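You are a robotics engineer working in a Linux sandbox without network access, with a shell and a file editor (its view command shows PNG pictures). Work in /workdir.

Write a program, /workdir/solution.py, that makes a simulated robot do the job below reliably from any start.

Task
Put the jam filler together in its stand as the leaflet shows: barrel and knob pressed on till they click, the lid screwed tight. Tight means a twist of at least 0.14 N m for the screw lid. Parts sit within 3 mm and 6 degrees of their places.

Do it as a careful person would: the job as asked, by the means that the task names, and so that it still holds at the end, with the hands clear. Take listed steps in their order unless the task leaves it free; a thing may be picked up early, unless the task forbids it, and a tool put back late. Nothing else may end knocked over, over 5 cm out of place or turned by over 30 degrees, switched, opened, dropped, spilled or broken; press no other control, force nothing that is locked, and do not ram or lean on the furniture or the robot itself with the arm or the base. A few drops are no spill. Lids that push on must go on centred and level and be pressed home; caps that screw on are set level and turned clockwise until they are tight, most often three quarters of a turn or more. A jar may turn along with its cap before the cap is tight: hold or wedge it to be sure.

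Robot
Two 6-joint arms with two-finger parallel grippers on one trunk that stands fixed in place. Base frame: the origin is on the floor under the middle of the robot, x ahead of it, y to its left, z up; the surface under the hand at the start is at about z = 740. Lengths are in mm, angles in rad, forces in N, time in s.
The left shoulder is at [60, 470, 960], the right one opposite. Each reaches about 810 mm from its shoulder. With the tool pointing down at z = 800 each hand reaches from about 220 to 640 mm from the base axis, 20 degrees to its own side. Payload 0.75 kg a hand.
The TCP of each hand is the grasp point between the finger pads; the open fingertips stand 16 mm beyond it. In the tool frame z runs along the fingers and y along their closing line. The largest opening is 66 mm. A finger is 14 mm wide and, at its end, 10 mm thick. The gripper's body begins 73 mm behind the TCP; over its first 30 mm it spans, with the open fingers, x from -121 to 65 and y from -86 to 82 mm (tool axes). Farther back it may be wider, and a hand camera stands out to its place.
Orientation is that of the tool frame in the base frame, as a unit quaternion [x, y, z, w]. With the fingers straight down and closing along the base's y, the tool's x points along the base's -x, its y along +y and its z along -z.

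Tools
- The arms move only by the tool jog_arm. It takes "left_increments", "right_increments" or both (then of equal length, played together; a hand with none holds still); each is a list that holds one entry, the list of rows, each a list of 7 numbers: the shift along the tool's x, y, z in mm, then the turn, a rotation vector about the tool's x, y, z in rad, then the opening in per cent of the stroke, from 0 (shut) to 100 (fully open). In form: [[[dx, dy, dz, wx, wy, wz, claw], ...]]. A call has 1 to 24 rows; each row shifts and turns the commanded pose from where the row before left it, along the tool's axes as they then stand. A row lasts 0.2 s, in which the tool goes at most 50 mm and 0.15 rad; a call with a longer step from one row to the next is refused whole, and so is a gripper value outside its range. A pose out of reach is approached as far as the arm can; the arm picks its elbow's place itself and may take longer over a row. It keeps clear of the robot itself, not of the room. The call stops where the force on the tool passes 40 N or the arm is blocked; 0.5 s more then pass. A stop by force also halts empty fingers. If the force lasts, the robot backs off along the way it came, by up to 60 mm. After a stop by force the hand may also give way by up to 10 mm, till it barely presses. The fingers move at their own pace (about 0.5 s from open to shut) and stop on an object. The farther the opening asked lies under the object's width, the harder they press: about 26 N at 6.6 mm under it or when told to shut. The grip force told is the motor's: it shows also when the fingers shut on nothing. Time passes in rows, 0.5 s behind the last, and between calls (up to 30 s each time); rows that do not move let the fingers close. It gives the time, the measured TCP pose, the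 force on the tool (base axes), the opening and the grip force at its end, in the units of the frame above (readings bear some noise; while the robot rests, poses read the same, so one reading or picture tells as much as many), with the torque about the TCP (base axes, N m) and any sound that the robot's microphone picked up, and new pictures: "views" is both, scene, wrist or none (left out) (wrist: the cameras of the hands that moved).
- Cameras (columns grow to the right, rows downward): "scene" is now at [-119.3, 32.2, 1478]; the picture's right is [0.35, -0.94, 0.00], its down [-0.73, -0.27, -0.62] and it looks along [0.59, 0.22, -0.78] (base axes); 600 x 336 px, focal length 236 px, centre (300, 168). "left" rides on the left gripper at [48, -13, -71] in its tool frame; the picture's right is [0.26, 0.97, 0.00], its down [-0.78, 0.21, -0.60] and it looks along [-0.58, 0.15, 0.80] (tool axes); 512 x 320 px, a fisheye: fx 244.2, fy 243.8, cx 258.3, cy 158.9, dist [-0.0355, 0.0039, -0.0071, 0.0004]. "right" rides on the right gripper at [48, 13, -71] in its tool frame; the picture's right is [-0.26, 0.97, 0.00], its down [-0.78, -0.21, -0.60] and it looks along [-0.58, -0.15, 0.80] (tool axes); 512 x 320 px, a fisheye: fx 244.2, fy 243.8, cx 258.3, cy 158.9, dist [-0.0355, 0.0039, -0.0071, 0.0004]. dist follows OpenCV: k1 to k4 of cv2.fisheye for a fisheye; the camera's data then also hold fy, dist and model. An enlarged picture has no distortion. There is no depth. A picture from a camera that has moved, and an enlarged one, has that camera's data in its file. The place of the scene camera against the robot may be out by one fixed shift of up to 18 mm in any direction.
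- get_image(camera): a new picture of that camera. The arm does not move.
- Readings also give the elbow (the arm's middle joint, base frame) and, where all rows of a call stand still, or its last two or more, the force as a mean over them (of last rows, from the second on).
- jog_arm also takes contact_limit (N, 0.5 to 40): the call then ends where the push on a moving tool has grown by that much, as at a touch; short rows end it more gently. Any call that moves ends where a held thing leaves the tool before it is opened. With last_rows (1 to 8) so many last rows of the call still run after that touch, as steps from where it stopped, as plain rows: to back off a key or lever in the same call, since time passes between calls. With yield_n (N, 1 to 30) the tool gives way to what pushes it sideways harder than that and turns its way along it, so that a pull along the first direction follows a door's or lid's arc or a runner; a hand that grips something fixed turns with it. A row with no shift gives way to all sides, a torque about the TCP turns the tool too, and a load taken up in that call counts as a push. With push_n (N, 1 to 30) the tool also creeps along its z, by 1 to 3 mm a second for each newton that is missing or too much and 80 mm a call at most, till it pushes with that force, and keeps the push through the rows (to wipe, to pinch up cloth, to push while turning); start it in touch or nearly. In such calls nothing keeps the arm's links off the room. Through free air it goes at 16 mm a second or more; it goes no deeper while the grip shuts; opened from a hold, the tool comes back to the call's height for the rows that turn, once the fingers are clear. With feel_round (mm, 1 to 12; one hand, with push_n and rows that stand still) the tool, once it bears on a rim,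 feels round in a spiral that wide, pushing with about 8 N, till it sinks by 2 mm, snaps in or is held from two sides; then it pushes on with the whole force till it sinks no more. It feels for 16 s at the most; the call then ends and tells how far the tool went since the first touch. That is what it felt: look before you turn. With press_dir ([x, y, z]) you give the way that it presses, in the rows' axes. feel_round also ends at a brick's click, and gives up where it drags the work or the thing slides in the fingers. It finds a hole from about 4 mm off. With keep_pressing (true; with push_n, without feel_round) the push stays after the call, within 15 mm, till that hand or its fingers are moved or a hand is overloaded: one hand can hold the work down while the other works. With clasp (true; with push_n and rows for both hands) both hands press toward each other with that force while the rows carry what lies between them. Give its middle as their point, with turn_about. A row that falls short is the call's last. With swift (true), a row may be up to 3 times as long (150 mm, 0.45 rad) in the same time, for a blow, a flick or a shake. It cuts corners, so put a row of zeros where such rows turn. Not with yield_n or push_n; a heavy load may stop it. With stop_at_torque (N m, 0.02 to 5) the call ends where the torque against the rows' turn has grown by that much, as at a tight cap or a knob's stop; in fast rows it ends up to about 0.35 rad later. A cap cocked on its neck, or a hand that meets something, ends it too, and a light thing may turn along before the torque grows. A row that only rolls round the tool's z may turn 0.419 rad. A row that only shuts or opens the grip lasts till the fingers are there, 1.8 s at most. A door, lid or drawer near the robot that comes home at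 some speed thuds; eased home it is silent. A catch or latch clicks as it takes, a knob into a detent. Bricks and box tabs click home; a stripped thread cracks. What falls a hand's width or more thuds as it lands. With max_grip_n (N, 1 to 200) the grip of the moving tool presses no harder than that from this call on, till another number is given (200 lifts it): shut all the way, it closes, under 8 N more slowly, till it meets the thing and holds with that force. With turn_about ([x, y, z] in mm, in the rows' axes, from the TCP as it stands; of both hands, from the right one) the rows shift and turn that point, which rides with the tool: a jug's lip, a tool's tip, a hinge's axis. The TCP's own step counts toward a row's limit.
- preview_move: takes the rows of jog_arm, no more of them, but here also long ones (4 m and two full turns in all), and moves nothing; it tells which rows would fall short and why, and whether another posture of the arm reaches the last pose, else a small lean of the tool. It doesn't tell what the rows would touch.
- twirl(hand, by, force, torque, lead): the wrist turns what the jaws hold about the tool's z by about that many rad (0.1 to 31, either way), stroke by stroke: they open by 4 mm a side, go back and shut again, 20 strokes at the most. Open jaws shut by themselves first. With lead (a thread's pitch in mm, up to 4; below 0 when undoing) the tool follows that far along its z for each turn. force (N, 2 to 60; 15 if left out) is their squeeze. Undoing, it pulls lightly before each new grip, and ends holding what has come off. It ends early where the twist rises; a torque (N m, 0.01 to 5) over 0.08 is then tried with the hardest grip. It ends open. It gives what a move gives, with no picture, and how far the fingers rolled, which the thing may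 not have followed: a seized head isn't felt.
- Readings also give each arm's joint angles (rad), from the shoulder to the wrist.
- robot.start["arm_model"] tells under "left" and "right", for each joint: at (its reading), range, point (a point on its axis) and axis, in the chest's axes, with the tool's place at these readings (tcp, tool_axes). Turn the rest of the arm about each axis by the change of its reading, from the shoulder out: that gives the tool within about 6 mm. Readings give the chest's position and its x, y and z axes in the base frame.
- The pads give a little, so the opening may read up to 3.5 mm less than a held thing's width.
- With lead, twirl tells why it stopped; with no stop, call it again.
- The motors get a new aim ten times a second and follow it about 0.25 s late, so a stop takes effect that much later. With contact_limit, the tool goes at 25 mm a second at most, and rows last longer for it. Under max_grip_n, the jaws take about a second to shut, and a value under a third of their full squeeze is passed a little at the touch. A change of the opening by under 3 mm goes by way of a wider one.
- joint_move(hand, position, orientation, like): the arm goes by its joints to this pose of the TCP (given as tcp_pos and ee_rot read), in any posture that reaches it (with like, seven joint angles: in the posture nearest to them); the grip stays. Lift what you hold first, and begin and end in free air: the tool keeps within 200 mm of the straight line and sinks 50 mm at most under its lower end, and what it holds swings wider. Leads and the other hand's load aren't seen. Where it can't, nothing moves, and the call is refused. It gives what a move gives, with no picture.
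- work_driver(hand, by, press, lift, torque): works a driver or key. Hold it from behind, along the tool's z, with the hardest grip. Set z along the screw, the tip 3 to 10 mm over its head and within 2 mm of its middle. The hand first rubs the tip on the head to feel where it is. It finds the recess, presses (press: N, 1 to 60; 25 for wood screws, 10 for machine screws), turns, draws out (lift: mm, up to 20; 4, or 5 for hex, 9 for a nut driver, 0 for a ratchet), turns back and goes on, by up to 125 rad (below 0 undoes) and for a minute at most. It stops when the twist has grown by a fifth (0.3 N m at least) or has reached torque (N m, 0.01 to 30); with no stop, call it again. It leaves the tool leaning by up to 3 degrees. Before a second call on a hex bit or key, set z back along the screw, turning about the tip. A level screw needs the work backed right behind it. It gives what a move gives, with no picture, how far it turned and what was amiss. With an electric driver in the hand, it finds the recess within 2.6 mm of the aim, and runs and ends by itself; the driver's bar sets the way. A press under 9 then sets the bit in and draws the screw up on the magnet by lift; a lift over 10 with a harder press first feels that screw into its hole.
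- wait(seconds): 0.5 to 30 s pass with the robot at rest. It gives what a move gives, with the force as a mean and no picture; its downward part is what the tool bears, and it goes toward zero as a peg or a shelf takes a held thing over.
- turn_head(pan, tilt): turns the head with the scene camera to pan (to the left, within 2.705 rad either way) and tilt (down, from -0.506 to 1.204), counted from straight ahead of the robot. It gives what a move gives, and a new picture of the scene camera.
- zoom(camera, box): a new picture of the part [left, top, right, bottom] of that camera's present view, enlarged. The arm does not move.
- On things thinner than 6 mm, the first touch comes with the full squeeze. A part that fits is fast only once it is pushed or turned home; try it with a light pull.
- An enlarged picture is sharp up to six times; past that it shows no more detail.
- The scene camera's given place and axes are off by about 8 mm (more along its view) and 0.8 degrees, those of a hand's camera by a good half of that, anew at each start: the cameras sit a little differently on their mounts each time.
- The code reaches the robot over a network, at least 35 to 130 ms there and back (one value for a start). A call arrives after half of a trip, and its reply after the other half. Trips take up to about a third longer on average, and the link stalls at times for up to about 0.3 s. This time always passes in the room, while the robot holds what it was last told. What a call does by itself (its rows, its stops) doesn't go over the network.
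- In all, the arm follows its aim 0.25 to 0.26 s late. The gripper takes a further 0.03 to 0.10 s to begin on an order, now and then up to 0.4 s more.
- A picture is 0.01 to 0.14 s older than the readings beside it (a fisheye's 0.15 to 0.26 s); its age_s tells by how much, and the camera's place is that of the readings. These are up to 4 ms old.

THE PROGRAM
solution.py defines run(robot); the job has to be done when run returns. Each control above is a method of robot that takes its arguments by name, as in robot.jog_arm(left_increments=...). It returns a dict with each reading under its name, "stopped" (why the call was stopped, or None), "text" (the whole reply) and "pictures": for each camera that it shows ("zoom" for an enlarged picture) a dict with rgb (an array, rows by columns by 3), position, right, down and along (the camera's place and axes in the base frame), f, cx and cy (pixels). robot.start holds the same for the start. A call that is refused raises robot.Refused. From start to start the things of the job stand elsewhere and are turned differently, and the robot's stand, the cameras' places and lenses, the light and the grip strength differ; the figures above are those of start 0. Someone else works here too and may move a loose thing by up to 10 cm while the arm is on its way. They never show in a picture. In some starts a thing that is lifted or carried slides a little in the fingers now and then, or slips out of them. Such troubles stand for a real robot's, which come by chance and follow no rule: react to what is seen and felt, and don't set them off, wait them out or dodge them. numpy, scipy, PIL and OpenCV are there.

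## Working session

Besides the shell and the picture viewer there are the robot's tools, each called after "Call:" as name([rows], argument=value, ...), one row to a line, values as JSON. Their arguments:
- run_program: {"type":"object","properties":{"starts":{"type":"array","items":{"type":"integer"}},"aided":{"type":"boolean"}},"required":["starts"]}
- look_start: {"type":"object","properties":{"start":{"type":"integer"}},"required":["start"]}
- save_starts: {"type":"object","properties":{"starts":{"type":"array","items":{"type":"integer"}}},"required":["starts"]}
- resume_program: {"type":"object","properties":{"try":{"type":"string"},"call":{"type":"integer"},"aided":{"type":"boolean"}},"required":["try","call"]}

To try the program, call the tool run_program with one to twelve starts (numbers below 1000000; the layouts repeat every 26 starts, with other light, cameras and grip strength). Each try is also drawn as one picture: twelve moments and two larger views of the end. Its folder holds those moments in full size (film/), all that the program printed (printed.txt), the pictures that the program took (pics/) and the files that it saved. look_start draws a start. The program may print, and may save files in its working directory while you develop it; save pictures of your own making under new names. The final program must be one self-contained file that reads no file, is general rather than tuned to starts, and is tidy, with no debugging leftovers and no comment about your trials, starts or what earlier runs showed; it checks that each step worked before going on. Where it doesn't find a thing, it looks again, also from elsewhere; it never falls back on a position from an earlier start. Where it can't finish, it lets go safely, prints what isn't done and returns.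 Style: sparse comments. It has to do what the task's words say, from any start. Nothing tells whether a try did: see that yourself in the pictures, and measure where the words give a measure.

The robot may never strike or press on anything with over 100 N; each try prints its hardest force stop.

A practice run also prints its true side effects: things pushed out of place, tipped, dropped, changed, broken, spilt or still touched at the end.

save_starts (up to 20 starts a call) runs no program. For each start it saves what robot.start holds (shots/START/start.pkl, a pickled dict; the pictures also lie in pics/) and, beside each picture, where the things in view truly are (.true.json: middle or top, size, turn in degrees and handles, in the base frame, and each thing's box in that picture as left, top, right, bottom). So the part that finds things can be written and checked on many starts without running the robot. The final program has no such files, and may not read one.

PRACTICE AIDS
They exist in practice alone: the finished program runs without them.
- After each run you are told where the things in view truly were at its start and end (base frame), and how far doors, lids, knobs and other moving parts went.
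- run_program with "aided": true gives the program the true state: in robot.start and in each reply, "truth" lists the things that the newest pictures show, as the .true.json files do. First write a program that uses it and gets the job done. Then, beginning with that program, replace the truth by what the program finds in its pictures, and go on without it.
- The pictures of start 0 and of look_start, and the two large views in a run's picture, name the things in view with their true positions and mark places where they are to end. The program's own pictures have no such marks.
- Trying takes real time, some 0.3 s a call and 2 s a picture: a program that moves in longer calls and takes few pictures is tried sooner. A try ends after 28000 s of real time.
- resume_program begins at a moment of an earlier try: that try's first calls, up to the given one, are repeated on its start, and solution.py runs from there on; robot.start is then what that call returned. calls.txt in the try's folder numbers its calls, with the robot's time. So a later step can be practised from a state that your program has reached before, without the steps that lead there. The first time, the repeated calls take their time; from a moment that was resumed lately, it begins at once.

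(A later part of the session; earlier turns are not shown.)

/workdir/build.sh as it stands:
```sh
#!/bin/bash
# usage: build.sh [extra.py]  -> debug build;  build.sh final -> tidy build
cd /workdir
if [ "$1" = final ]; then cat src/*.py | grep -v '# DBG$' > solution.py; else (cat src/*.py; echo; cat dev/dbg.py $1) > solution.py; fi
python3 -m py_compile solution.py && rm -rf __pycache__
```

```bash
cd /workdir && cat src/80_job.py
```

```text
# ---------------------------------------------------------------- taking and putting down

class Replan(Trouble):
    """A part was found again, but not as expected."""


class Handler(Workplace):
    def sight(self, arm, part, radius):
        """The part's pose as the hand's camera has it."""
        view = arm.look([cloud(apply(part.pose, part.shape.centre), 0.9 * part.shape.reach + 0.7 * radius)])
        others = arm.screens() + self.counter.bodies([part, self.counter.leaflet])
        T, quality = view.find(part.shape, part.pose, radius, others, slack=(radius, 0.15))
        if quality < 0.66 and not self.counter.is_mounted(part):
            log(f"sight first {quality:.2f}")  # DBG
            places = [(apply(part.pose, part.heart), radius + 15)]
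            other, match = Overview(view, self.counter, arm.screens()).find_at(part, places, 0.7)
            if match > quality + 0.04:
                T, quality = view.find(part.shape, other, 3, others, slack=(radius, 0.15))
        log(f"sight {part.name} {quality:.2f}", apply(T, part.shape.centre) - apply(part.pose, part.shape.centre), f"tilt {np.degrees(angle(T[:3, 2], Z)):.1f} hover {self.counter.hover(part, T):.1f}")  # DBG
        shot(view, [(part.shape, T)], f"sight {quality:.2f}", others, (part.pose, arm.hand, arm.opening))  # DBG
        if quality < 0.45:
            raise Trouble(f"the {part.name} is not where it was")
        T = part.righted(view, T, others)
        if angle(T[:3, 2], Z) < deg(4):
            T = turned(T, swing(T[:3, 2], Z), apply(T, part.shape.centre))
        return T

    def pick(self, arm, part, grasp, hand):
        within = inv(hand) @ part.pose
        self.planner.failed.append(hand[:3, :3])
        arm.grip(spread(part.grips[grasp[0]][1]))
        self.travel(arm, backed(hand, STANDOFF))
        for radius, short in ((25, 8), (8, 0)):
            before, part.pose = part.pose, self.sight(arm, part, radius)
            if angle(before[:3, 2], part.pose[:3, 2]) > deg(12):
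                arm.line(backed(arm.hand, STANDOFF * (short == 0)))
                raise Replan(f"the {part.name} lies otherwise than it seemed")
            hand = aimed(hand, within, part.pose)
            arm.line(backed(hand, short))
            arm.settle(backed(hand, short), PINCH, 1.5 if short else 0.9)
        on_stand = part.pose[2, 3] > TABLE + 15 and norm((part.pose - self.counter.stand.pose)[:2, 3]) < 40
        arm.grip(0)
        arm.part, arm.grasp, arm.held, arm.mishaps, part.pose = part, grasp, within, 0, None
        log(f"gripped {arm.opening} force {arm.reply[arm.side + '_gripper_force']}")  # DBG
        arm.line(shifted(arm.hand, Z * (self.counter.top - part.seat + 15 if on_stand else 35)))
        arm.feel_load()
        self.planner.failed.pop()

    def see_load(self, arm, view, radius):
        """Finds how the part sits in the fingers."""
        hand, shape, screens = arm.hand, arm.part.shape, arm.screens(with_part=False)
        T, quality = view.find(shape, hand @ arm.held, radius, screens, slack=(radius / 2, 0.15))
        if quality < 0.6:
            guesses = ([hand @ turned(arm.held, rot(Y * a), PINCH) for a in deg([0, -10, 10, -20, 20, -32, 32])]
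                       + [shifted(hand @ arm.held, -Z * slide) for slide in (7, 14, 21)])
            T, quality = max([(T, quality)] + [view.find(shape, at, 20, screens, slack=(8, 0.15)) for at in guesses],
                             key=lambda found: found[1])
        log(f"load {quality:.2f}", (inv(hand) @ T - arm.held)[:3, 3], np.degrees(rotvec(inv(hand) @ T @ inv(arm.held))))  # DBG
        shot(view, [(shape, T)], f"load {quality:.2f}", screens, (hand @ arm.held, hand, arm.opening))  # DBG
        if quality < 0.4:
            raise Trouble(f"the {arm.part.name} cannot be made out in the fingers")
        arm.held = inv(hand) @ T

    def load_points(self, arm, radius):
        rims = apply(arm.hand @ arm.held, arm.part.rims)
        return rims + radius * unit(rims - rims.mean(0))

    def release(self, arm):
        arm.press(arm.hand, 0)
        width, arm.part.pose, arm.part = arm.width, arm.hand @ arm.held, None
        arm.grip(width + 4)
        self.robot.wait(seconds=1)
        arm.grip(spread(width))
        arm.line(backed(arm.hand, STANDOFF))

    def put_down(self, arm, rest, hand):
        """Sets the load on the counter; by touch alone if it cannot be made out in the fingers."""
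        part, doubt = arm.part, 8
        self.travel(arm, shifted(hand, Z * 35))
        try:
            self.see_load(arm, arm.look([self.load_points(arm, 8)]), 12)
        except Trouble:
            doubt = 30
        hand = aimed(hand, arm.held, rest)
        arm.line(shifted(hand, Z * (doubt + 3)))
        if arm.lower(hand, 10) > doubt:
            self.planner.failed.append(hand[:3, :3])
            raise Trouble(f"the {part.name} does not come down on the counter")
        self.release(arm)
        part.pose = self.counter.rocked(part, part.pose, part.lying if part.tilt > deg(45) else 0)


# ---------------------------------------------------------------- the job

class Job(Handler):
    def see_assembly(self, arm, view, T, radius, more=()):
        """The pose of the stand's axis, as given by the parts in it if there are enough of them."""
        counter = self.counter
        shape, others = counter.assembly(), arm.screens() + list(more)
        seen, quality = view.find(shape, T, radius, others, slack=(radius, 0.02))
        log(f"assembly {quality:.2f}", apply(seen, shape.centre) - apply(T, shape.centre), f"tilt {np.degrees(angle(seen[:3, 2], Z)):.1f}")  # DBG
        if len(counter.built) > 1:
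            shape, others, T = counter.assembly(False), others + [(STAND, seen)], seen
            seen, match = view.find(shape, seen, 4, others, slack=(2, 0.02))
            log(f"  parts {match:.2f}", apply(seen, shape.centre) - apply(T, shape.centre), f"tilt {np.degrees(angle(seen[:3, 2], Z)):.1f}")  # DBG
            quality = max(quality, match)
        shot(view, [(shape, seen)], f"assembly {quality:.2f}", others, (T, arm.hand, arm.opening))  # DBG
        if quality < 0.42:
            raise Trouble("the stand is not where it was")
        return seen

    def outlook(self, arm, over):
        """A hand pose near this one from which the camera sees the assembly well past the load."""
        shape, T = self.counter.assembly(), self.counter.stand.pose
        ahead = unit(over[:3, 2] * (1, 1, 0))
        scores = []
        for back, side, up in itertools.product((0, 35, 70), (0, -40, 40), (0, 30)):
            hand = shifted(over, -back * ahead + side * np.cross(Z, ahead) + up * Z)
            if margin(arm.joints(hand)) > 0.03 and self.planner.gaps(arm, hand[None])[0] > 10:
                eye = apply(hand @ arm.mount, arm.lens[:3, 3])
                points = apply(T, shape.edges(apply(inv(T), eye), 6)[0])
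                points = points[(abs(arm.pixels(points, hand) - (256, 160)) < (245, 150)).all(1)]
                for other, at in arm.screens(hand) + [(shape, T)]:
                    points = points[~other.hides(apply(inv(at), points), apply(inv(at), eye))]
                scores.append((len(points) * np.exp(-norm((back, side, up)) / 150), hand))
        return max(scores, key=lambda s: s[0], default=(0, over))[1]

    def line_up(self, arm, hand, T):
        """Brings the load just over where it goes in. Gives the hand's pose for the seat, and the stand's."""
        part, top = arm.part, self.counter.top
        mouth = Z * (top - part.seat - part.entry)
        for _ in range(4):
            hand = aimed(hand, arm.held, T @ pose(Z * part.seat))
            arm.settle(shifted(hand, T[:3, 2] * (part.entry + 6)), apply(arm.held, mouth))
            view = arm.look([self.load_points(arm, 2), cloud(apply(T, Z * (top - 25)), 45)])
            self.see_load(arm, view, 5)
            T = self.see_assembly(arm, view, T, 5)
            miss = apply(inv(T) @ arm.hand @ arm.held, mouth)
            log("miss", miss - Z * (top + 6))  # DBG
            if norm(miss[:2]) < 1.2:
                break
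        return aimed(hand, arm.held, T @ pose(Z * part.seat)), T

    def fit_in(self, arm, hand):
        """Sets the load on the assembly, pressing it home if it clicks."""
        counter, part = self.counter, arm.part
        clear = Z * (counter.top - part.seat + 15)
        self.travel(arm, self.outlook(arm, shifted(hand, clear + 7 * Z)))
        self.see_load(arm, arm.look([self.load_points(arm, 8)]), 12)
        view = arm.look([cloud(apply(counter.stand.pose, Z * (counter.top - 35)), 85)])
        T = self.see_assembly(arm, view, counter.stand.pose, 25)
        counter.set_stand(T)
        hand = aimed(hand, arm.held, T @ pose(Z * part.seat))
        arm.line(shifted(hand, clear))
        try:
            for offset in ((0, 0, 0), (0, 0, 0), (1.5, 0, 0), (-1.5, 0, 0), (0, 1.5, 0), (0, -1.5, 0)):
                hand, T = self.line_up(arm, hand, T)
                hand = shifted(hand, offset)
                arm.heard = ""
                if arm.lower(hand, 6, -T[:3, 2]) < part.proud:
                    break
                arm.line(shifted(arm.hand, Z * 6))
            else:
                raise Trouble(f"the {part.name} does not go in")
        except Trouble:
            arm.line(shifted(hand, clear))
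            raise
        checkpoint(self, part.name + "_lowered", hand=hand, arm=arm.side)  # DBG
        if part.clicks:
            self.press_home(arm, part, hand)
        self.release(arm)
        counter.set_stand(T)

    def press_home(self, arm, part, hand):
        """Presses harder and harder till the part clicks, or the fingers slide past it."""
        for force in (5, 9, 12, 15, 18, 21, 24):
            if "snap" in arm.heard or "click" in arm.heard or arm.hand[2, 3] < hand[2, 3] - 4:
                break
            arm.press(hand, force)
        part.clicked = "snap" in arm.heard or "click" in arm.heard

    def inspect(self, arm, part):
        """Looks at the part on the assembly. Gives how high it stands over its seat."""
        counter = self.counter
        view = arm.look([cloud(apply(counter.stand.pose, Z * (counter.top - 20)), 60), cloud(apply(part.pose, part.shape.centre), part.shape.reach + 8)])
        T = self.see_assembly(arm, view, counter.stand.pose, 12, [(part.shape, part.pose)])
        counter.set_stand(T)
        others = arm.screens() + [(counter.assembly(), T)]
        seat = T @ pose(Z * part.seat)
        seen, quality = max((view.find(part.shape, shifted(seat, Z * rise), 6, others, slack=(3, 0.08)) for rise in (0, 6)),
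                            key=lambda found: found[1])
        off = apply(inv(seat) @ seen, part.shape.centre) - part.shape.centre
        log(f"inspect {part.name} {quality:.2f}", off, f"tilt {np.degrees(angle(seen[:3, 2], T[:3, 2])):.1f}"); shot(view, [(part.shape, seen)], f"inspect {quality:.2f}", others, (seat, arm.hand, arm.opening))  # DBG
        part.pose = seen if part.clicked else part.righted(view, seen, others)
        if quality < 0.4 or not counter.is_mounted(part):
            raise Trouble(f"the {part.name} does not sit on the stand")
        return off[2]

    def push(self, arm, part, hand):
        """Presses the part home with the fingertips on its top."""
        hand = shifted(hand, part.pose[:3, 3] + Z * part.shape.height - apply(hand, (3, 0, 16)))
        arm.line(shifted(hand, Z * 12))
        arm.grip(part.pusher)
        arm.settle(shifted(hand, Z * 8), PINCH)
        arm.heard = ""
        arm.lower(hand, 14)
        self.press_home(arm, part, shifted(hand, -Z * 20))
        arm.line(shifted(hand, Z * 12))
        arm.grip(spread(part.grips[0][1]))
        arm.line(backed(arm.hand, 30))

    def screw(self, lid):
        """Turns the lid by its boss, the fingertips bearing on it so that the nozzle holds fast in the ring."""
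        arm, point, hands = self.planner.stroke(lid.pose[:3, 3] + Z * 17)
        arm.grip(40)
        at, twists, hard = len(hands) // 2, [], 0
        self.travel(arm, shifted(hands[at], Z * 8))
        for turned_by in range(0, 400, len(hands)):
            for last in (at, 0):
                arm.follow(arm.joints(moved(hands[last:at + 1][::-1], Z * 8)))
                arm.learn()
                if last == 0 or turned_by == 0:
                    lid.pose = self.sight(arm, lid, 12 if last else 6)
                    hands = moved(hands, lid.pose[:3, 3] + Z * 17 - apply(hands[0], point))
                    arm.settle(shifted(hands[last], Z * 6), point)
            arm.lower(hands[0], 8)
            arm.press(hands[0], 4)
            arm.grip(0)
            if not 16 < arm.opening < 26:
                raise Trouble("the fingers missed the lid's boss")
            at = 0
            arm.press(hands[0], 10)
            while at < len(hands) - 1 and not lid.clicked:
                idle = np.median(twists[:12]) if len(twists) > 3 else 0.03
                snug = turned_by + at > 150 or (twists and twists[-1] > idle + 0.09)
                hard = hard + 1 if snug else 0
                at = min(at + (1 if snug else 6), len(hands) - 1)
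                arm.press(hands[at], 20 if snug else 10)
                twists.append(arm.torque[2])
                twist = np.mean(twists[-3:]) - idle
                lid.clicked = hard >= 3 and twist > (0.24 if hard < 10 else 0.17)
            arm.press(hands[at], 0)
            arm.grip(40)
            arm.line(shifted(arm.hand, Z * 8))
            if lid.clicked:
                log(f"tight after {turned_by + at} twist {twist:.2f} idle {idle:.2f}")  # DBG
                arm.follow(arm.joints(moved(hands[np.linspace(at, len(hands) // 2, 12).astype(int)], Z * 8)))
                return
        raise Trouble("the lid does not get tight")

    def finish(self, part):
        """Checks the part on the assembly, and presses or screws it home if need be."""
        counter = self.counter
        for _ in range(3):
            arm, hand = self.planner.approach(part)
            if angle(arm.hand[:3, 2], hand[:3, 2]) > deg(15) or norm((arm.hand - backed(hand, STANDOFF))[:3, 3]) > 25:
                arm.grip(spread(part.grips[0][1]))
                self.travel(arm, backed(hand, STANDOFF))
            rise = self.inspect(arm, part)
            if part is counter.lid and not part.clicked:
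                self.screw(part)
            elif rise < (2.8 if part.clicked or not part.clicks else 1.2):
                counter.built.append(part)
                counter.set_stand(counter.stand.pose)
                return
            else:
                self.push(arm, part, hand)
        raise Trouble(f"the {part.name} does not go home")

    def advance(self, part):
        """One move with the part: onto the assembly, or to a place where it can be grasped otherwise."""
        if part.pose is None and not any(arm.part for arm in self.arms):
            self.seek(part)
        if self.counter.is_mounted(part):
            return self.finish(part)
        arm, grasp, start, end, rest = self.planner.plan(part, any(arm.part and arm.mishaps > 1 for arm in self.arms))
        if not arm.part:
            self.pick(arm, part, grasp, start)
        if rest is None:
            self.fit_in(arm, end)
        else:
            self.put_down(arm, rest, end)
        checkpoint(self, part.name)  # DBG

    def get_clear(self, arm):
        """Backs an empty hand off what it may be touching. A hand with a load keeps it."""
        arm.read(self.robot.wait(seconds=1))
        arm.mishaps += 1
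        if arm.has_lost:
            arm.part = None
        if not arm.part and not self.is_parked(arm):
            arm.grip(max(arm.opening + 16, 30))
            arm.go(np.clip(arm.joints(backed(arm.hand, 45)), LOWEST, HIGHEST))

    def install(self, part):
        self.in_work, self.planner.failed, troubled, setbacks = part, [], False, 0
        for _ in range(30):
            try:
                if troubled:
                    for arm in self.arms:
                        self.get_clear(arm)
                    self.survey()
                troubled = False
                self.advance(part)
            except Replan as trouble:
                log("REPLAN", trouble)  # DBG
                self.planner.failed.pop()
            except (Trouble, self.robot.Refused) as trouble:
                log("TROUBLE", trouble); checkpoint(self, "trouble")  # DBG
                troubled, setbacks = True, setbacks + 1
                if part.pose is not None:
                    part.doubted.append(apply(part.pose, part.shape.centre))
                if setbacks > 7:
                    raise
            if part in self.counter.built:
                return
        raise Trouble(f"the {part.name} takes too many moves")

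    def prepare(self):
        self.survey()
        right, left = self.arms
        self.calibrate(right, self.counter.stand, 260)
        self.calibrate(left, self.counter.board, 330)
        checkpoint(self, "calibrated")  # DBG

    def confirm(self):
        """A last look, with the hands away, at the whole filler in its stand."""
        shape, T = self.counter.assembly(), self.counter.stand.pose
        view = self.head_view(cloud(apply(T, Z * 115), 150))
        seen, quality = view.find(shape, T, 25, slack=(20, 0.02))
        log(f"confirm {quality:.2f}", (seen - T)[:3, 3]); shot(view, [(shape, seen)], f"confirm {quality:.2f}")  # DBG
        if quality < 0.35:
            raise Trouble("the finished filler cannot be made out in the stand")

    def work(self):
        self.prepare()
        for part in self.counter.parts:
            self.install(part)
        for arm in self.arms:
            self.park(arm)
        self.confirm()

    def withdraw(self):
        """Puts down what is held and takes the hands away, as far as that can be done."""
        for arm in sorted(self.arms, key=lambda arm: arm.part is None):
            for _ in range(3):
                with suppress(Trouble, self.robot.Refused):
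                    self.get_clear(arm)
                    if arm.part:
                        *_, hand, rest = self.planner.plan(arm.part, aside=True)
                        self.put_down(arm, rest, hand)
                    self.park(arm)
                    break


def run(robot):
    robot = Counting(robot)  # DBG
    job = Job(robot)
    try:
        job.work()
        print("The jam filler is put together.")
        log("DONE")  # DBG
    except Exception as trouble:
        log(traceback.format_exc())  # DBG
        left = [part.name for part in job.counter.parts if part not in job.counter.built]
        print(f"Stopped, as {trouble}. Not fitted: {', '.join(left) or 'nothing'}.")
        job.withdraw()
```

```bash
cd /workdir && ./build.sh && cat src/35_things.py src/60_planner.py
```

```text
# ---------------------------------------------------------------- things

def leaning(tilts, count):
    """Turns by each tilt, towards that many sides."""
    return [rot(bearing(a) * tilt) for tilt in tilts for a in np.arange(count) * 2 * np.pi / count]


class Thing:
    """Something on the counter: its shape, colour, the height of its coloured middle, and its pose if known."""

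    def __init__(self, name, shape, colour=None, heart=0.0):
        self.name, self.shape, self.colour, self.heart = name, shape, colour, Z * heart
        self.pose, self.glimpse, self.doubted = None, None, []
        self.core = self.heart[None]

    def attitudes(self):
        yield [rot(Z * a) for a in deg(np.arange(0, 360, 12))]


class Part(Thing):
    """A round part.

    lying: its tilt on its side, then any from which it safely tips into that. seat: its height in the stand;
    it first meets the rest by entry higher, and sits by less than proud higher before it is home.
    grips: (height, width), the first for fitting it, with the hand leaning within leans.
    pusher: the opening with which the fingertips bear on its top.
    """

    def __init__(self, name, shape, colour, heart, lying, seat, entry, proud, grips, leans, pusher, clicks=False):
        super().__init__(name, shape, colour, heart)
        self.lying, *self.tipping = deg(lying)
        self.seat, self.entry, self.proud = seat, entry, proud
        self.grips, self.leans, self.pusher, self.clicks = grips, deg(leans), pusher, clicks
        self.rims, self.clicked = shape.rims(), False
        self.core = np.c_[self.rims[::5, :2] / 2, self.rims[::5, 2].clip(5, shape.height - 5)]

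    def attitudes(self):
        """Sets of likely turns, the likeliest first."""
        yield [np.eye(3)]
        if self.shape.height < 30:
            yield leaning(deg([15, 30, 45]), 8) + leaning([self.lying], 16) + [rot(X * np.pi)]
        else:
            tilts = self.lying + deg(np.array([-13, 0, 11] if self.colour else [0]))
            yield leaning(tilts, 60 if self.colour else 30) + [rot(X * np.pi)]

    def righted(self, view, T, others=()):
        """Of two poses with the same outline, the right one: the barrel has a band; a collar has no top."""
        flipped = T @ pose(Z * self.shape.height, rot(X * np.pi))
        if self.shape is BARREL:
            log("  band", band(view, T, others), band(view, flipped, others), level=2)  # DBG
            return flipped if band(view, flipped, others) > band(view, T, others) + 0.02 else T
        return flipped if self.shape is COLLAR and T[2, 2] < 0 else T

    @property
    def tilt(self):
        return angle(self.pose[:3, 2], Z)


def band(view, T, others):
    """How much creamier a barrel so posed shows above its band's edge than below it."""
    eye = apply(inv(T), view.eye)
    side = np.array([23 * bearing(a) for a in np.arctan2(eye[1], eye[0]) + deg(np.arange(-60, 61, 5))])
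    points = apply(T, side + np.outer((71, 73.5, 76, 65, 63, 61), Z)[:, None])
    pixels = view.project(points)
    shown = ((pixels > 0) & (pixels < view.size - 1)).all((0, 2))
    for shape, at in others:
        shown &= ~shape.hides(apply(inv(at), points[0]), apply(inv(at), view.eye))
    if shown.sum() < 5:
        return 0.04
    warmth = view.sample(view.log, pixels)[:, shown] @ (1.03, 0.03, -0.97)
    return np.median(warmth[:3].mean(0) - warmth[3:].mean(0))


COLOURS = {
    "wood": lambda r, g, b: (r > 1.22 * b) & (r < 2.2 * b) & (g > 0.7 * r) & (g < r),
    "dark": lambda r, g, b: (np.maximum(r, b) < 0.62) & (b < 1.45 * g) & (r < 1.25 * b),
    "red": lambda r, g, b: (r > 2 * g) & (r > 2 * b) & (r > 0.4),
    "yellow": lambda r, g, b: (g > 2.4 * b) & (g > 0.6 * r) & (r > 0.5),
    "blue": lambda r, g, b: (b > 1.8 * r) & (b > 1.3 * g) & (g > 1.25 * r),
    "white": lambda r, g, b: np.minimum(np.minimum(r, g), b) > 1.17,
}


class Counter:
    """What is known of the counter, and how to find things on it in a picture."""

    def __init__(self):
        self.leaflet = Thing("leaflet", LEAFLET)
        self.board = Thing("board", BOARD, "wood", 9)
        self.stand = Thing("stand", STAND, "dark", 12)
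        self.nozzle = Part("nozzle", NOZZLE, None, 55, [70, 98], 23, 22, 9, [(69, 52), (17, 7)], (15, 45), 26)
        self.barrel = Part("barrel", BARREL, None, 40, [90], 95, 10, 8.5, [(62, 46), (40, 46), (18, 46)], (5, 25), 31, True)
        self.piston = Part("piston", PISTON, "blue", 8, [99], 105, 70, 6, [(86, 9.8), (55, 9.8), (32, 9.8)], (5, 25), 0)
        self.lid = Part("lid", LID, "white", 14, [90], 163, 41, 10.5, [(11, 54), (15, 54)], (5, 35), 30)
        self.collar = Part("collar", COLLAR, "yellow", 7, [90], 185, 33, 8, [(9.5, 28), (12.5, 28)], (5, 35), 17)
        self.knob = Part("knob", KNOB, "red", 18, [63, 82], 207, 11, 8.5, [(18, 38), (7, 24)], (15, 35), 8, True)
        self.parts = [self.nozzle, self.barrel, self.piston, self.lid, self.collar, self.knob]
        self.built = []
        self.edge = None

    def placed(self, without=()):
        return [t for t in [self.leaflet, self.board, self.stand] + self.parts
                if t.pose is not None and t not in without]

    def bodies(self, without=()):
        return [(t.shape, t.pose) for t in self.placed(without)]

    def clearance(self, balls, without=()):
        """The least gap from balls (x, y, z, radius along the last axis) to any thing but the board's plank."""
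        points = balls[..., :3]
        bodies = self.bodies([self.board, *without]) + [(CUP, self.board.pose @ CUP_PLACE), (PLATFORM, pose())]
        return (np.min([shape.gap(apply(inv(T), points)) for shape, T in bodies], 0) - balls[..., 3]).min(-1)

    def seat(self, part):
        """Where the part belongs."""
        return pose(apply(self.stand.pose, Z * part.seat))

    @property
    def top(self):
        return max([85] + [part.seat + part.shape.height for part in self.built])

    def assembly(self, with_stand=True):
        """What is built so far as one shape, in the stand's frame."""
        return Group([(STAND, pose())] * with_stand + [(p.shape, pose(Z * p.seat)) for p in self.built], Z * (self.top - 35))

    def is_mounted(self, part):
        """Whether the part sits on the assembly, though perhaps not yet home."""
        if part.pose is None:
            return False
        off = apply(inv(self.seat(part)) @ part.pose, part.shape.centre) - part.shape.centre
        return norm(off[:2]) < 7 and -6 < off[2] < 13 and part.tilt < deg(12)

    def set_stand(self, T):
        """Takes the stand, and what is in it, to be there and level."""
        self.stand.pose = pose((*apply(T, Z * (self.top - 35))[:2], TABLE), rot(Z * np.arctan2(T[1, 0], T[0, 0])))
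        for part in self.built:
            part.pose = self.seat(part)

    def inland(self, points):
        """How far these points are from the counter's front edge."""
        return points[..., 0] - np.polyval(self.edge, points[..., 1])

    def ground(self, points, margin=0.0):
        """The height of the counter, the board or the stand's foot under these points."""
        height = np.full(points.shape[:-1], TABLE)
        for thing, middle, half, rise in ((self.board, (0, 0), (95, 130), 9), (self.stand, (0, 12.3), (60, 67.5), 12.4)):
            if thing.pose is not None:
                local = abs(apply(inv(thing.pose), points)[..., :2] - middle)
                height[(local < np.add(half, margin)).all(-1)] = TABLE + rise
        return height

    def hover(self, thing, T):
        """How high the thing would be over what bears it."""
        if not isinstance(thing, Part):
            return T[2, 3] - TABLE
        points = apply(T, thing.rims)
        heights = points[:, 2] - self.ground(points) + 1000 * (self.inland(points) < 0)
        return heights.min() % 1000 if heights.min() > 500 else heights.min()

    def rocked(self, part, T, tilt):
        """The pose brought to that tilt, and down on what bears it."""
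        T = turned(T, rot(unit(np.cross(Z, T[:3, 2])) * (tilt - angle(T[:3, 2], Z))), apply(T, part.heart))
        return shifted(T, -Z * self.hover(part, T))

    def grounded(self, thing, T, eye):
        """The pose moved along the line of sight till it rests."""
        ray = unit(apply(T, thing.shape.centre) - eye)
        for _ in range(2):
            T = shifted(T, ray * self.hover(thing, T) / -ray[2])
        return T

    def is_free(self, thing, T):
        """Whether the thing could be there, given the others."""
        centre = apply(T, thing.heart)
        before_leaflet = self.leaflet.pose is None or not (
            (p := apply(inv(self.leaflet.pose), centre))[0] > 0 and abs(p[1]) < 260)
        core = np.maximum(np.vstack([centre, apply(T, thing.core)]), (-np.inf, -np.inf, TABLE + 13))
        clear = all(t.shape.gap(apply(inv(t.pose), core)).min() > 0 for t in self.placed([thing]))
        return clear and before_leaflet and self.inland(centre) > -25


class Overview:
    """A picture of the counter, with its colours measured against the counter's own."""

    CELL = 2.0
    CORNER = np.array([190.0, -430.0])
    GRID = np.stack(np.meshgrid(np.arange(190, 840, CELL), np.arange(-430, 620, CELL), indexing="ij"), -1)

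    def __init__(self, view, counter, screens=(), before=None):
        self.view, self.counter, self.screens, self.before = view, counter, list(screens), before
        middle = np.s_[80:220, 40:460]
        colours = self.plan(view.rgb, TABLE)[middle]
        bare = (colours.sum(2) > 0) & (counter.ground(np.insert(self.GRID[middle], 2, TABLE, -1), 10) == TABLE)
        self.colours = view.rgb / (np.median(colours[bare], 0) if bare.any() else view.rgb.mean((0, 1)))

    def plan(self, image, height, view=None):
        """The image as seen from above, if all it shows lay at that height."""
        return self.view.sample(image, (view or self.view).project(np.insert(self.GRID, 2, height, -1)))

    def front_edge(self):
        grey = cv2.blur(self.plan(self.colours, TABLE).max(2), (9, 1))
        drop = np.minimum(grey[2:] - grey[:-2], 0.25)
        beyond = cv2.blur(np.minimum(grey, 1), (1, 15), anchor=(0, 14))[:-2]
        columns = np.arange(80, 480, 4)
        score = (drop * (beyond < 0.75))[:, columns]
        y = self.GRID[0, columns, 1]
        lines = [(slope, x) for slope in np.arange(-0.15, 0.15, 0.005) for x in range(225, 400, 2)]
        rows = np.array([(slope * y + x - self.CORNER[0]) / self.CELL - 0.5 for slope, x in lines]).astype(int)
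        return lines[score[rows.clip(0), np.arange(len(y))].mean(1).argmax()]

    def unexplained(self, without):
        """The share of the picture in which no known thing but these shows."""
        mask = np.ones(self.view.size[::-1], np.float32)
        for shape, T in self.counter.bodies(without):
            pixels = self.view.outline(shape, T, 5.0, margin=1000)[1]
            if len(pixels) > 2:
                cv2.fillConvexPoly(mask, cv2.convexHull(np.int32(pixels)), 0)
        return mask

    def blobs(self, mask, height, least):
        """The middles of the patches in a mask seen from above, the largest first."""
        _, _, stats, centres = cv2.connectedComponentsWithStats(np.uint8(mask))
        return [np.append(self.CORNER + centres[i, ::-1] * self.CELL, height)
                for i in np.argsort(-stats[:, 4]) if i and stats[i, 4] > least]

    def busy_places(self, thing):
        """A grid of places, each with a search radius, near which edges crowd that belong to nothing known."""
        xx, _, yy = cv2.split(self.view.slopes(1.0)[0])
        edges = self.plan((xx + yy > FAINT ** 2) * self.unexplained([self.counter.board]), TABLE + 25)
        crowded = cv2.blur(edges * (self.counter.inland(self.GRID) > 0), (19, 19)) > 0.12
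        busy = cv2.dilate(np.uint8(crowded), np.ones((55, 55), np.uint8))[10:290:45, 35::45].ravel()
        grid = np.insert(self.GRID[10:290:45, 35::45].reshape(-1, 2), 2, TABLE + 4 + min(thing.heart[2], 25), -1)
        return [(p, 62) for p in grid[busy > 0] if self.counter.inland(p) > -45]

    def coloured_places(self, thing):
        """Places, each with a search radius, where the thing's colour shows."""
        height = TABLE + 4 + min(thing.heart[2], 25)
        mask = COLOURS[thing.colour](*cv2.split(self.plan(self.colours, height)))
        mask = np.uint8(mask & (self.counter.inland(self.GRID) > (0 if thing.colour == "dark" else -20)))
        large = not isinstance(thing, Part)
        mask = cv2.morphologyEx(mask, cv2.MORPH_OPEN, np.ones((13, 13) if large else (2, 2)))
        if thing.colour == "wood":
            mask = cv2.morphologyEx(mask, cv2.MORPH_CLOSE, np.ones((41, 41)))
        places = [p for p in self.blobs(mask, height, 600 if large else 12) if self.counter.is_free(thing, pose(p - thing.heart))]
        return [(p, 45 if large else 18) for p in places[:4]]

    def changed_places(self, thing):
        """Places, each with a search radius, where the picture differs from the one before."""
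        counter, height = self.counter, TABLE + 4 + min(thing.heart[2], 20)
        now, then = (cv2.blur(self.plan(view.log, height, view), (2, 2)) for view in (self.view, self.before))
        change = abs(now - then - np.median(now - then, (0, 1))).max(2) * (np.minimum(now, then).min(2) > 3)
        change *= self.plan(self.unexplained([counter.board, counter.leaflet, counter.stand]), height)
        mask = (cv2.blur(np.float32(change > 0.1), (7, 7)) > 0.3) & (counter.inland(self.GRID) > -25)
        return [(p, 40) for p in self.blobs(mask, height, 50)[:10]]

    def find_leaflet(self):
        guesses = [pose((x, y, TABLE), rot(Z * a)) for x in (620, 680) for y in (-40, 40, 120)
                   for a in deg(np.arange(-12, 13, 3))]
        return self.best(self.counter.leaflet, [(T, 55) for T in guesses], 4, anywhere=True)

    def best(self, thing, guesses, keep, anywhere=False):
        """Sweeps round each guess, fits the most promising and gives the best pose with its quality."""
        view, counter, shape = self.view, self.counter, thing.shape
        large = not isinstance(thing, Part)
        peaks = []
        for T, radius in guesses:
            centre = apply(T, shape.centre)
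            scale, pixel = view.scale(centre), view.project(centre)
            if (abs(pixel - view.size / 2) > view.size / 2 + radius * scale).any():
                continue
            score, shifts = view.sweep(shape, T, radius * scale, max(2, round(scale * (2.5 if large else 1.2))))
            for value, shift in summits(score, shifts, 2):
                ray = view.ray(pixel + shift)
                peaks.append((value, shifted(T, view.eye + ray * (centre[2] - view.eye[2]) / ray[2] - centre)))
        others = self.screens + ([] if large else counter.bodies([thing, counter.leaflet]))
        found = []
        for _, T in sorted(peaks, key=lambda peak: -peak[0]):
            if anywhere or counter.is_free(thing, T):
                slack = (15, 0.02) if large else (10, 0.02 if T[2, 2] > 0.99 else 0.15)
                for spread in (4, 1.5) if large else (1.5,):
                    T, quality = view.fit(shape, T, others, spread, slack)
                shown = len(view.outline(shape, T, 3.0, others)[0]) / max(1, len(view.outline(shape, T, 3.0, margin=1000)[0]))
                rest = T if anywhere else counter.grounded(thing, T, view.eye)
                doubts = sum(norm(apply(rest, shape.centre) - place) < 15 for place in thing.doubted)
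                doubts += not (anywhere or counter.is_free(thing, rest))
                found.append((T, quality * min(1, shown / 0.6) - 0.2 * doubts))
                if len(found) == keep:
                    break
        return max(found, key=lambda f: f[1], default=(None, 0.0))

    def find_at(self, thing, places, enough):
        best = (None, 0.0)
        for rank, attitudes in enumerate(thing.attitudes()):
            guesses = [(self.counter.grounded(thing, pose(p - R @ thing.heart, R), self.view.eye), radius)
                       for p, radius in places for R in attitudes]
            T, quality = self.best(thing, guesses, 6 + 6 * rank)
            if quality > best[1] + 0.03 * rank:
                best = (T, quality)
            if best[1] > enough:
                break
        return best

    def find(self, thing):
        """The thing's pose on the counter and how well it matches. Colour, change and outline tell where to look."""
        best = self.find_at(thing, self.coloured_places(thing), 0.85) if thing.colour else (None, 0.0)
        if best[1] < 0.55 and thing.colour in (None, "wood", "dark", "white"):
            other = self.find_at(thing, self.busy_places(thing), 0.7 if thing.colour else 0.62)
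            best = other if other[1] > max(best[1] + 0.1, 0.5 * bool(thing.colour)) else best
        if best[1] < 0.62 and self.before and isinstance(thing, Part):
            T, quality = self.find_at(thing, self.changed_places(thing), 0.7)
            best = (T, quality + 0.06) if quality + 0.06 > best[1] else best
        return best

    def find_perched(self, part):
        """The part's pose somewhere on top of the assembly, and how well it matches."""
        seat, others = self.counter.seat(part), self.screens + self.counter.bodies([part])
        T, quality = self.view.find(part.shape, shifted(seat, 3 * Z), 6, others, slack=(2, 0.03))
        if quality > 0.55:
            return shifted(seat, 2 * Z), quality
        rises = np.linspace(part.entry / 2, max(part.entry, self.counter.top - part.seat), 3)
        guesses = [(shifted(turned(seat, R, apply(seat, part.heart)), Z * rise), 16)
                   for rise in rises for R in [np.eye(3)] + leaning(deg([12, 26]), 8)]
        T, quality = self.best(part, guesses, 6, anywhere=True)
        return T, quality - 0.1




# ---------------------------------------------------------------- planning

PINCH = np.array([2.0, 0.0, 10.0])
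STANDOFF = 55.0
LEANS = deg(np.arange(-180, 180, 10))
GRASPS = np.array([[pose(R=tool_axes(spin, lean)) @ pose(-PINCH) for spin in deg(np.arange(0, 360, 10))]
                   for lean in LEANS])


def spread(width):
    """How far the fingers open to take something this wide."""
    return min(WIDEST, width + 24)


def moved(hands, shifts):
    hands = hands.copy()
    hands[..., :3, 3] += shifts
    return hands


class Planner:
    """Chooses grasps, places to put a part down on the way, and routes."""

    def __init__(self, counter, arms):
        self.counter, self.arms = counter, arms
        self.failed = []

    def room(self, arm, hands, opening, part=None):
        """The least gap round hand and forearm, leaving out that part. The fingers may come near the ground."""
        balls = arm.balls(hands, opening)
        floor = balls[..., 2] - balls[..., 3] - self.counter.ground(balls[..., :3], 6)
        floor[..., :10] = 8 + 5 * floor[..., :10]
        return np.minimum(floor.min(-1), self.counter.clearance(balls, [part]))

    def options(self, arm, part, T, fitting=False):
        """For each grip and lean: the cost of the best way round the part to hold it at T, and that hand pose."""
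        T = levelled(T)
        hands = np.array([T @ pose(Z * height) @ GRASPS for height, _ in part.grips])
        allowed = (hands[..., 2, 2] < -0.3) & (abs(hands[..., 2, 1]) < 0.3)
        if fitting:
            allowed[1:] = False
            allowed[:, (LEANS < part.leans[0]) | (LEANS > part.leans[1])] = False
        costs = np.full(allowed.shape, np.inf)
        for i, (_, width) in enumerate(part.grips):
            if not len(at := hands[i][allowed[i]]):
                continue
            stations = np.array([at, moved(at, -STANDOFF * at[:, :3, 2]), moved(at, Z * (part.entry + 30 if fitting else 40))])
            q = inverse(arm.shoulder, stations) - arm.offsets
            free = margin(q).min(0)
            good = (free > -0.05) & (np.ptp(q, axis=0).max(-1) < 0.8)
            if not good.any():
                continue
            at, q, stations = at[good], q[0, good], stations[:, good]
            room = self.room(arm, stations[:2], spread(width), part).min(0)
            body = arm.balls(at, spread(width))[:, 10:]
            room = np.minimum(room, 8 + (part.shape.gap(apply(inv(T), body[..., :3])) - body[..., 3]).min(-1))
            cost = (4 * (1 - room / 25).clip(0) ** 2 + 2 * (1 - free[good] / 0.4).clip(0) ** 2 + 0.3 * q[:, 3] ** 2
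                    + 0.05 * q[:, 5] ** 2 + 20 * at[:, 2, 1] ** 2 + 2 * (1 + at[:, 2, 2]) + 2 * at[:, 2, 0].clip(0) + 0.3 * i)
            cost += sum(2.5 * (np.einsum("nij,ij->n", at[:, :3, :3], R) > 2.85) for R in self.failed)
            strain = np.maximum(3 - room, 100 * (0.04 - free[good]))
            cost += (strain > 0) * (10 + 2 * strain)
            costs[(i, *np.array(np.nonzero(allowed[i]))[:, good])] = np.where(room > -4, cost, np.inf)
        if fitting:
            costs += 6 * (LEANS - part.leans.mean())[:, None] ** 2
        best = costs.argmin(2)[..., None]
        return np.take_along_axis(costs, best, 2)[..., 0], np.take_along_axis(hands, best[..., None, None], 2)[:, :, 0]

    def spots(self, part, R, count):
        """Free, even places within both arms' reach where the part could rest turned so."""
        counter = self.counter
        grid = np.array([(x, y, TABLE) for x in range(290, 600, 12) for y in range(-180, 240, 12)])
        body = (part.rims[::4] - part.shape.centre) @ R.T
        body[:, 2] -= body[:, 2].min()
        points = grid[:, None] + body
        grid[:, 2] = counter.ground(points, 10).max(1)
        even = (counter.ground(points, -10).min(1) == grid[:, 2]) & (counter.inland(points).min(1) > 20)
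        grid = grid[even]
        room = counter.clearance(np.insert(grid[:, None] + body, 3, 0, -1), [part])
        far = np.max([np.linalg.norm((grid - arm.shoulder)[:, :2], axis=1) for arm in self.arms], 0)
        score = np.where(room > 10, room.clip(0, 55) - 0.3 * far.clip(570) + 0.3 * counter.inland(grid).clip(0, 110), -np.inf)
        for _ in range(count):
            if np.isfinite(score).any():
                spot = grid[score.argmax()]
                score[np.linalg.norm(grid - spot, axis=1) < 45] = -np.inf
                T = pose(spot - R @ part.shape.centre, R)
                yield shifted(T, -Z * counter.hover(part, T)), 0.02 * max(0, 45 - room[(grid == spot).all(1)][0])

    def rests(self, part):
        """Poses in which the part could rest on the counter, each with a cost."""
        upright = [] if part is self.counter.nozzle else list(self.spots(part, np.eye(3), 10))
        return upright + [(T, cost + (2 if part.shape.height > 30 else 8) + 0.5 * np.cos(a) ** 2) for a in deg(np.arange(0, 360, 20))
                          for T, cost in self.spots(part, rot(bearing(a) * part.lying), 3)]

    def plan(self, part, aside=False):
        """The first move of the cheapest way into the stand: arm, grasp, hand poses at both ends, and the part's
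        pose if the move ends on the counter. With aside, it does so in any case.
        """
        def table(T, fitting=False):
            found = [self.options(arm, part, T, fitting) for arm in self.arms]
            return np.array([f[0] for f in found]), np.array([f[1] for f in found])

        def total(end):
            return start[0] + end[1][0] + end[2]

        seat = table(self.counter.seat(part), True)
        ends = [(None, seat, 0.0)]
        start = table(part.pose) if part.pose is not None else (np.full_like(seat[0], np.inf), seat[1])
        for i, arm in enumerate(self.arms):
            if arm.part is part:
                start[0][(i, *arm.grasp)] = 0
        if aside or total(ends[0]).min() > 5:
            rests = [(T, table(T), cost + 3) for T, cost in self.rests(part)]
            costs = np.array([seat[0]] + [r[1][0] for r in rests]).reshape(len(rests) + 1, -1)
            links = np.array([(row + costs).min(1) for row in costs])
            onward = np.r_[0, np.full(len(rests), np.inf)]
            for _ in range(3):
                onward[1:] = (links[1:] + onward).min(1) + [r[2] for r in rests]
            ends = ends[aside:] + [(T, found, min(cost, 50) if aside else cost) for (T, found, _), cost in zip(rests, onward[1:])]
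            if min((total(end).min() for end in ends), default=np.inf) > 15:
                tipped = [(self.counter.rocked(part, T, tilt), cost + 1) for T, _, cost in ends for tilt in part.tipping
                          if T is not None and T[2, 2] < 0.9 and np.isfinite(cost)]
                ends += [(T, table(T), cost) for T, cost in tipped]
        end = min(ends, key=lambda end: total(end).min(), default=None)
        if end is None or np.isinf(total(end).min()):
            raise Trouble(f"no hand can bring the {part.name} to the stand")
        best = np.unravel_index(total(end).argmin(), start[0].shape)
        log(f"plan {part.name}: {self.arms[best[0]].side} grip {best[1]} lean {np.degrees(LEANS[best[2]]):.0f} cost {start[0][best]:.1f}+{end[1][0][best]:.1f}+{end[2]:.1f}", None if end[0] is None else (end[0][:3, 3], end[0][:3, 2]))  # DBG
        return self.arms[best[0]], best[1:], start[1][best], end[1][1][best], end[0]

    def approach(self, part):
        """The arm and the hand pose that best get at the part in its seat."""
        found = [(arm, *self.options(arm, part, self.counter.seat(part), True)) for arm in self.arms]
        arm, costs, hands = min(found, key=lambda f: f[1].min() - 2 * f[0].is_near(self.counter.stand))
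        if not np.isfinite(costs.min()):
            raise Trouble("no hand reaches the stand")
        return arm, hands[0, costs[0].argmin()]

    def stroke(self, top):
        """An arm, the point of its hand to set on this spot, and hand poses for a long clockwise turn about it."""
        turns = np.arange(27, -28, -1) / 10
        for pitch in deg([0, 4, 8, 13, 20, 28]):
            point = np.array([min(5.5, 25 * pitch), 0, 16])
            for arm in sorted(self.arms, key=lambda arm: not arm.is_near(self.counter.stand)):
                heading = np.arctan2(*(top - arm.shoulder)[1::-1])
                hands = np.array([pose(top, tool_axes(heading + turn, pitch)) @ pose(-point) for turn in turns])
                good = (margin(arm.joints(moved(hands, Z * 9))) > 0.03) & (self.counter.clearance(arm.balls(hands, 36)[:, 10:]) > 10)
                span = np.minimum(np.cumprod(good[27::-1]).sum(), np.cumprod(good[27:]).sum()) - 1
                if span >= (12 if pitch < 0.3 else 6):
                    log(f"stroke {arm.side} pitch {np.degrees(pitch):.0f} span {span}")  # DBG
                    return arm, point, hands[27 - span:28 + span]
        raise Trouble("no hand can turn the lid")

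    def gaps(self, arm, hands):
        """The least gap round the hand and its load at each of these poses."""
        room = self.room(arm, hands, arm.opening, arm.part)
        if arm.part:
            points = np.array([apply(hand @ arm.held, arm.part.rims[::3]) for hand in hands])
            floor = (points[..., 2] - self.counter.ground(points)).min(1)
            room = np.min([room, floor, self.counter.clearance(np.insert(points, 3, 2, -1), [arm.part])], 0)
        return room

    def route(self, arm, goal):
        """Joint readings to pass on the way to the goal, lifted as far as is needed to keep clear."""
        def above(T, height):
            return np.clip(arm.joints(shifted(T, Z * height)), LOWEST + 0.01, HIGHEST - 0.01)

        best = (-np.inf, None)
        lifts = (0, 40, 90, 150, 220)
        for first, last in sorted(((a, b) for a in lifts for b in lifts), key=sum):
            route = [above(arm.hand, first)] * (first > 0) + [above(goal, last)] * (last > 0) + [arm.joints(goal)]
            path = np.vstack([np.linspace(a, b, int(abs(b - a).max() / 0.04) + 2) for a, b in zip([arm.q] + route, route)])
            hands = np.array([arm.tool(q + arm.offsets) for q in path])
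            room = self.gaps(arm, hands)
            leeway = [room[i] - 3 + 0.25 * np.linalg.norm(hands[:, :3, 3] - hands[i, :3, 3], axis=1) for i in (0, -1)]
            spare = (room - np.minimum(np.minimum(*leeway), 35)).min()
            if spare >= 0:
                return route
            best = max(best, (spare, route), key=lambda b: b[0])
        log("  tight route", best[0])  # DBG
        if best[0] < -25:
            raise Trouble(f"the {arm.side} arm finds no clear way")
        return best[1]
```

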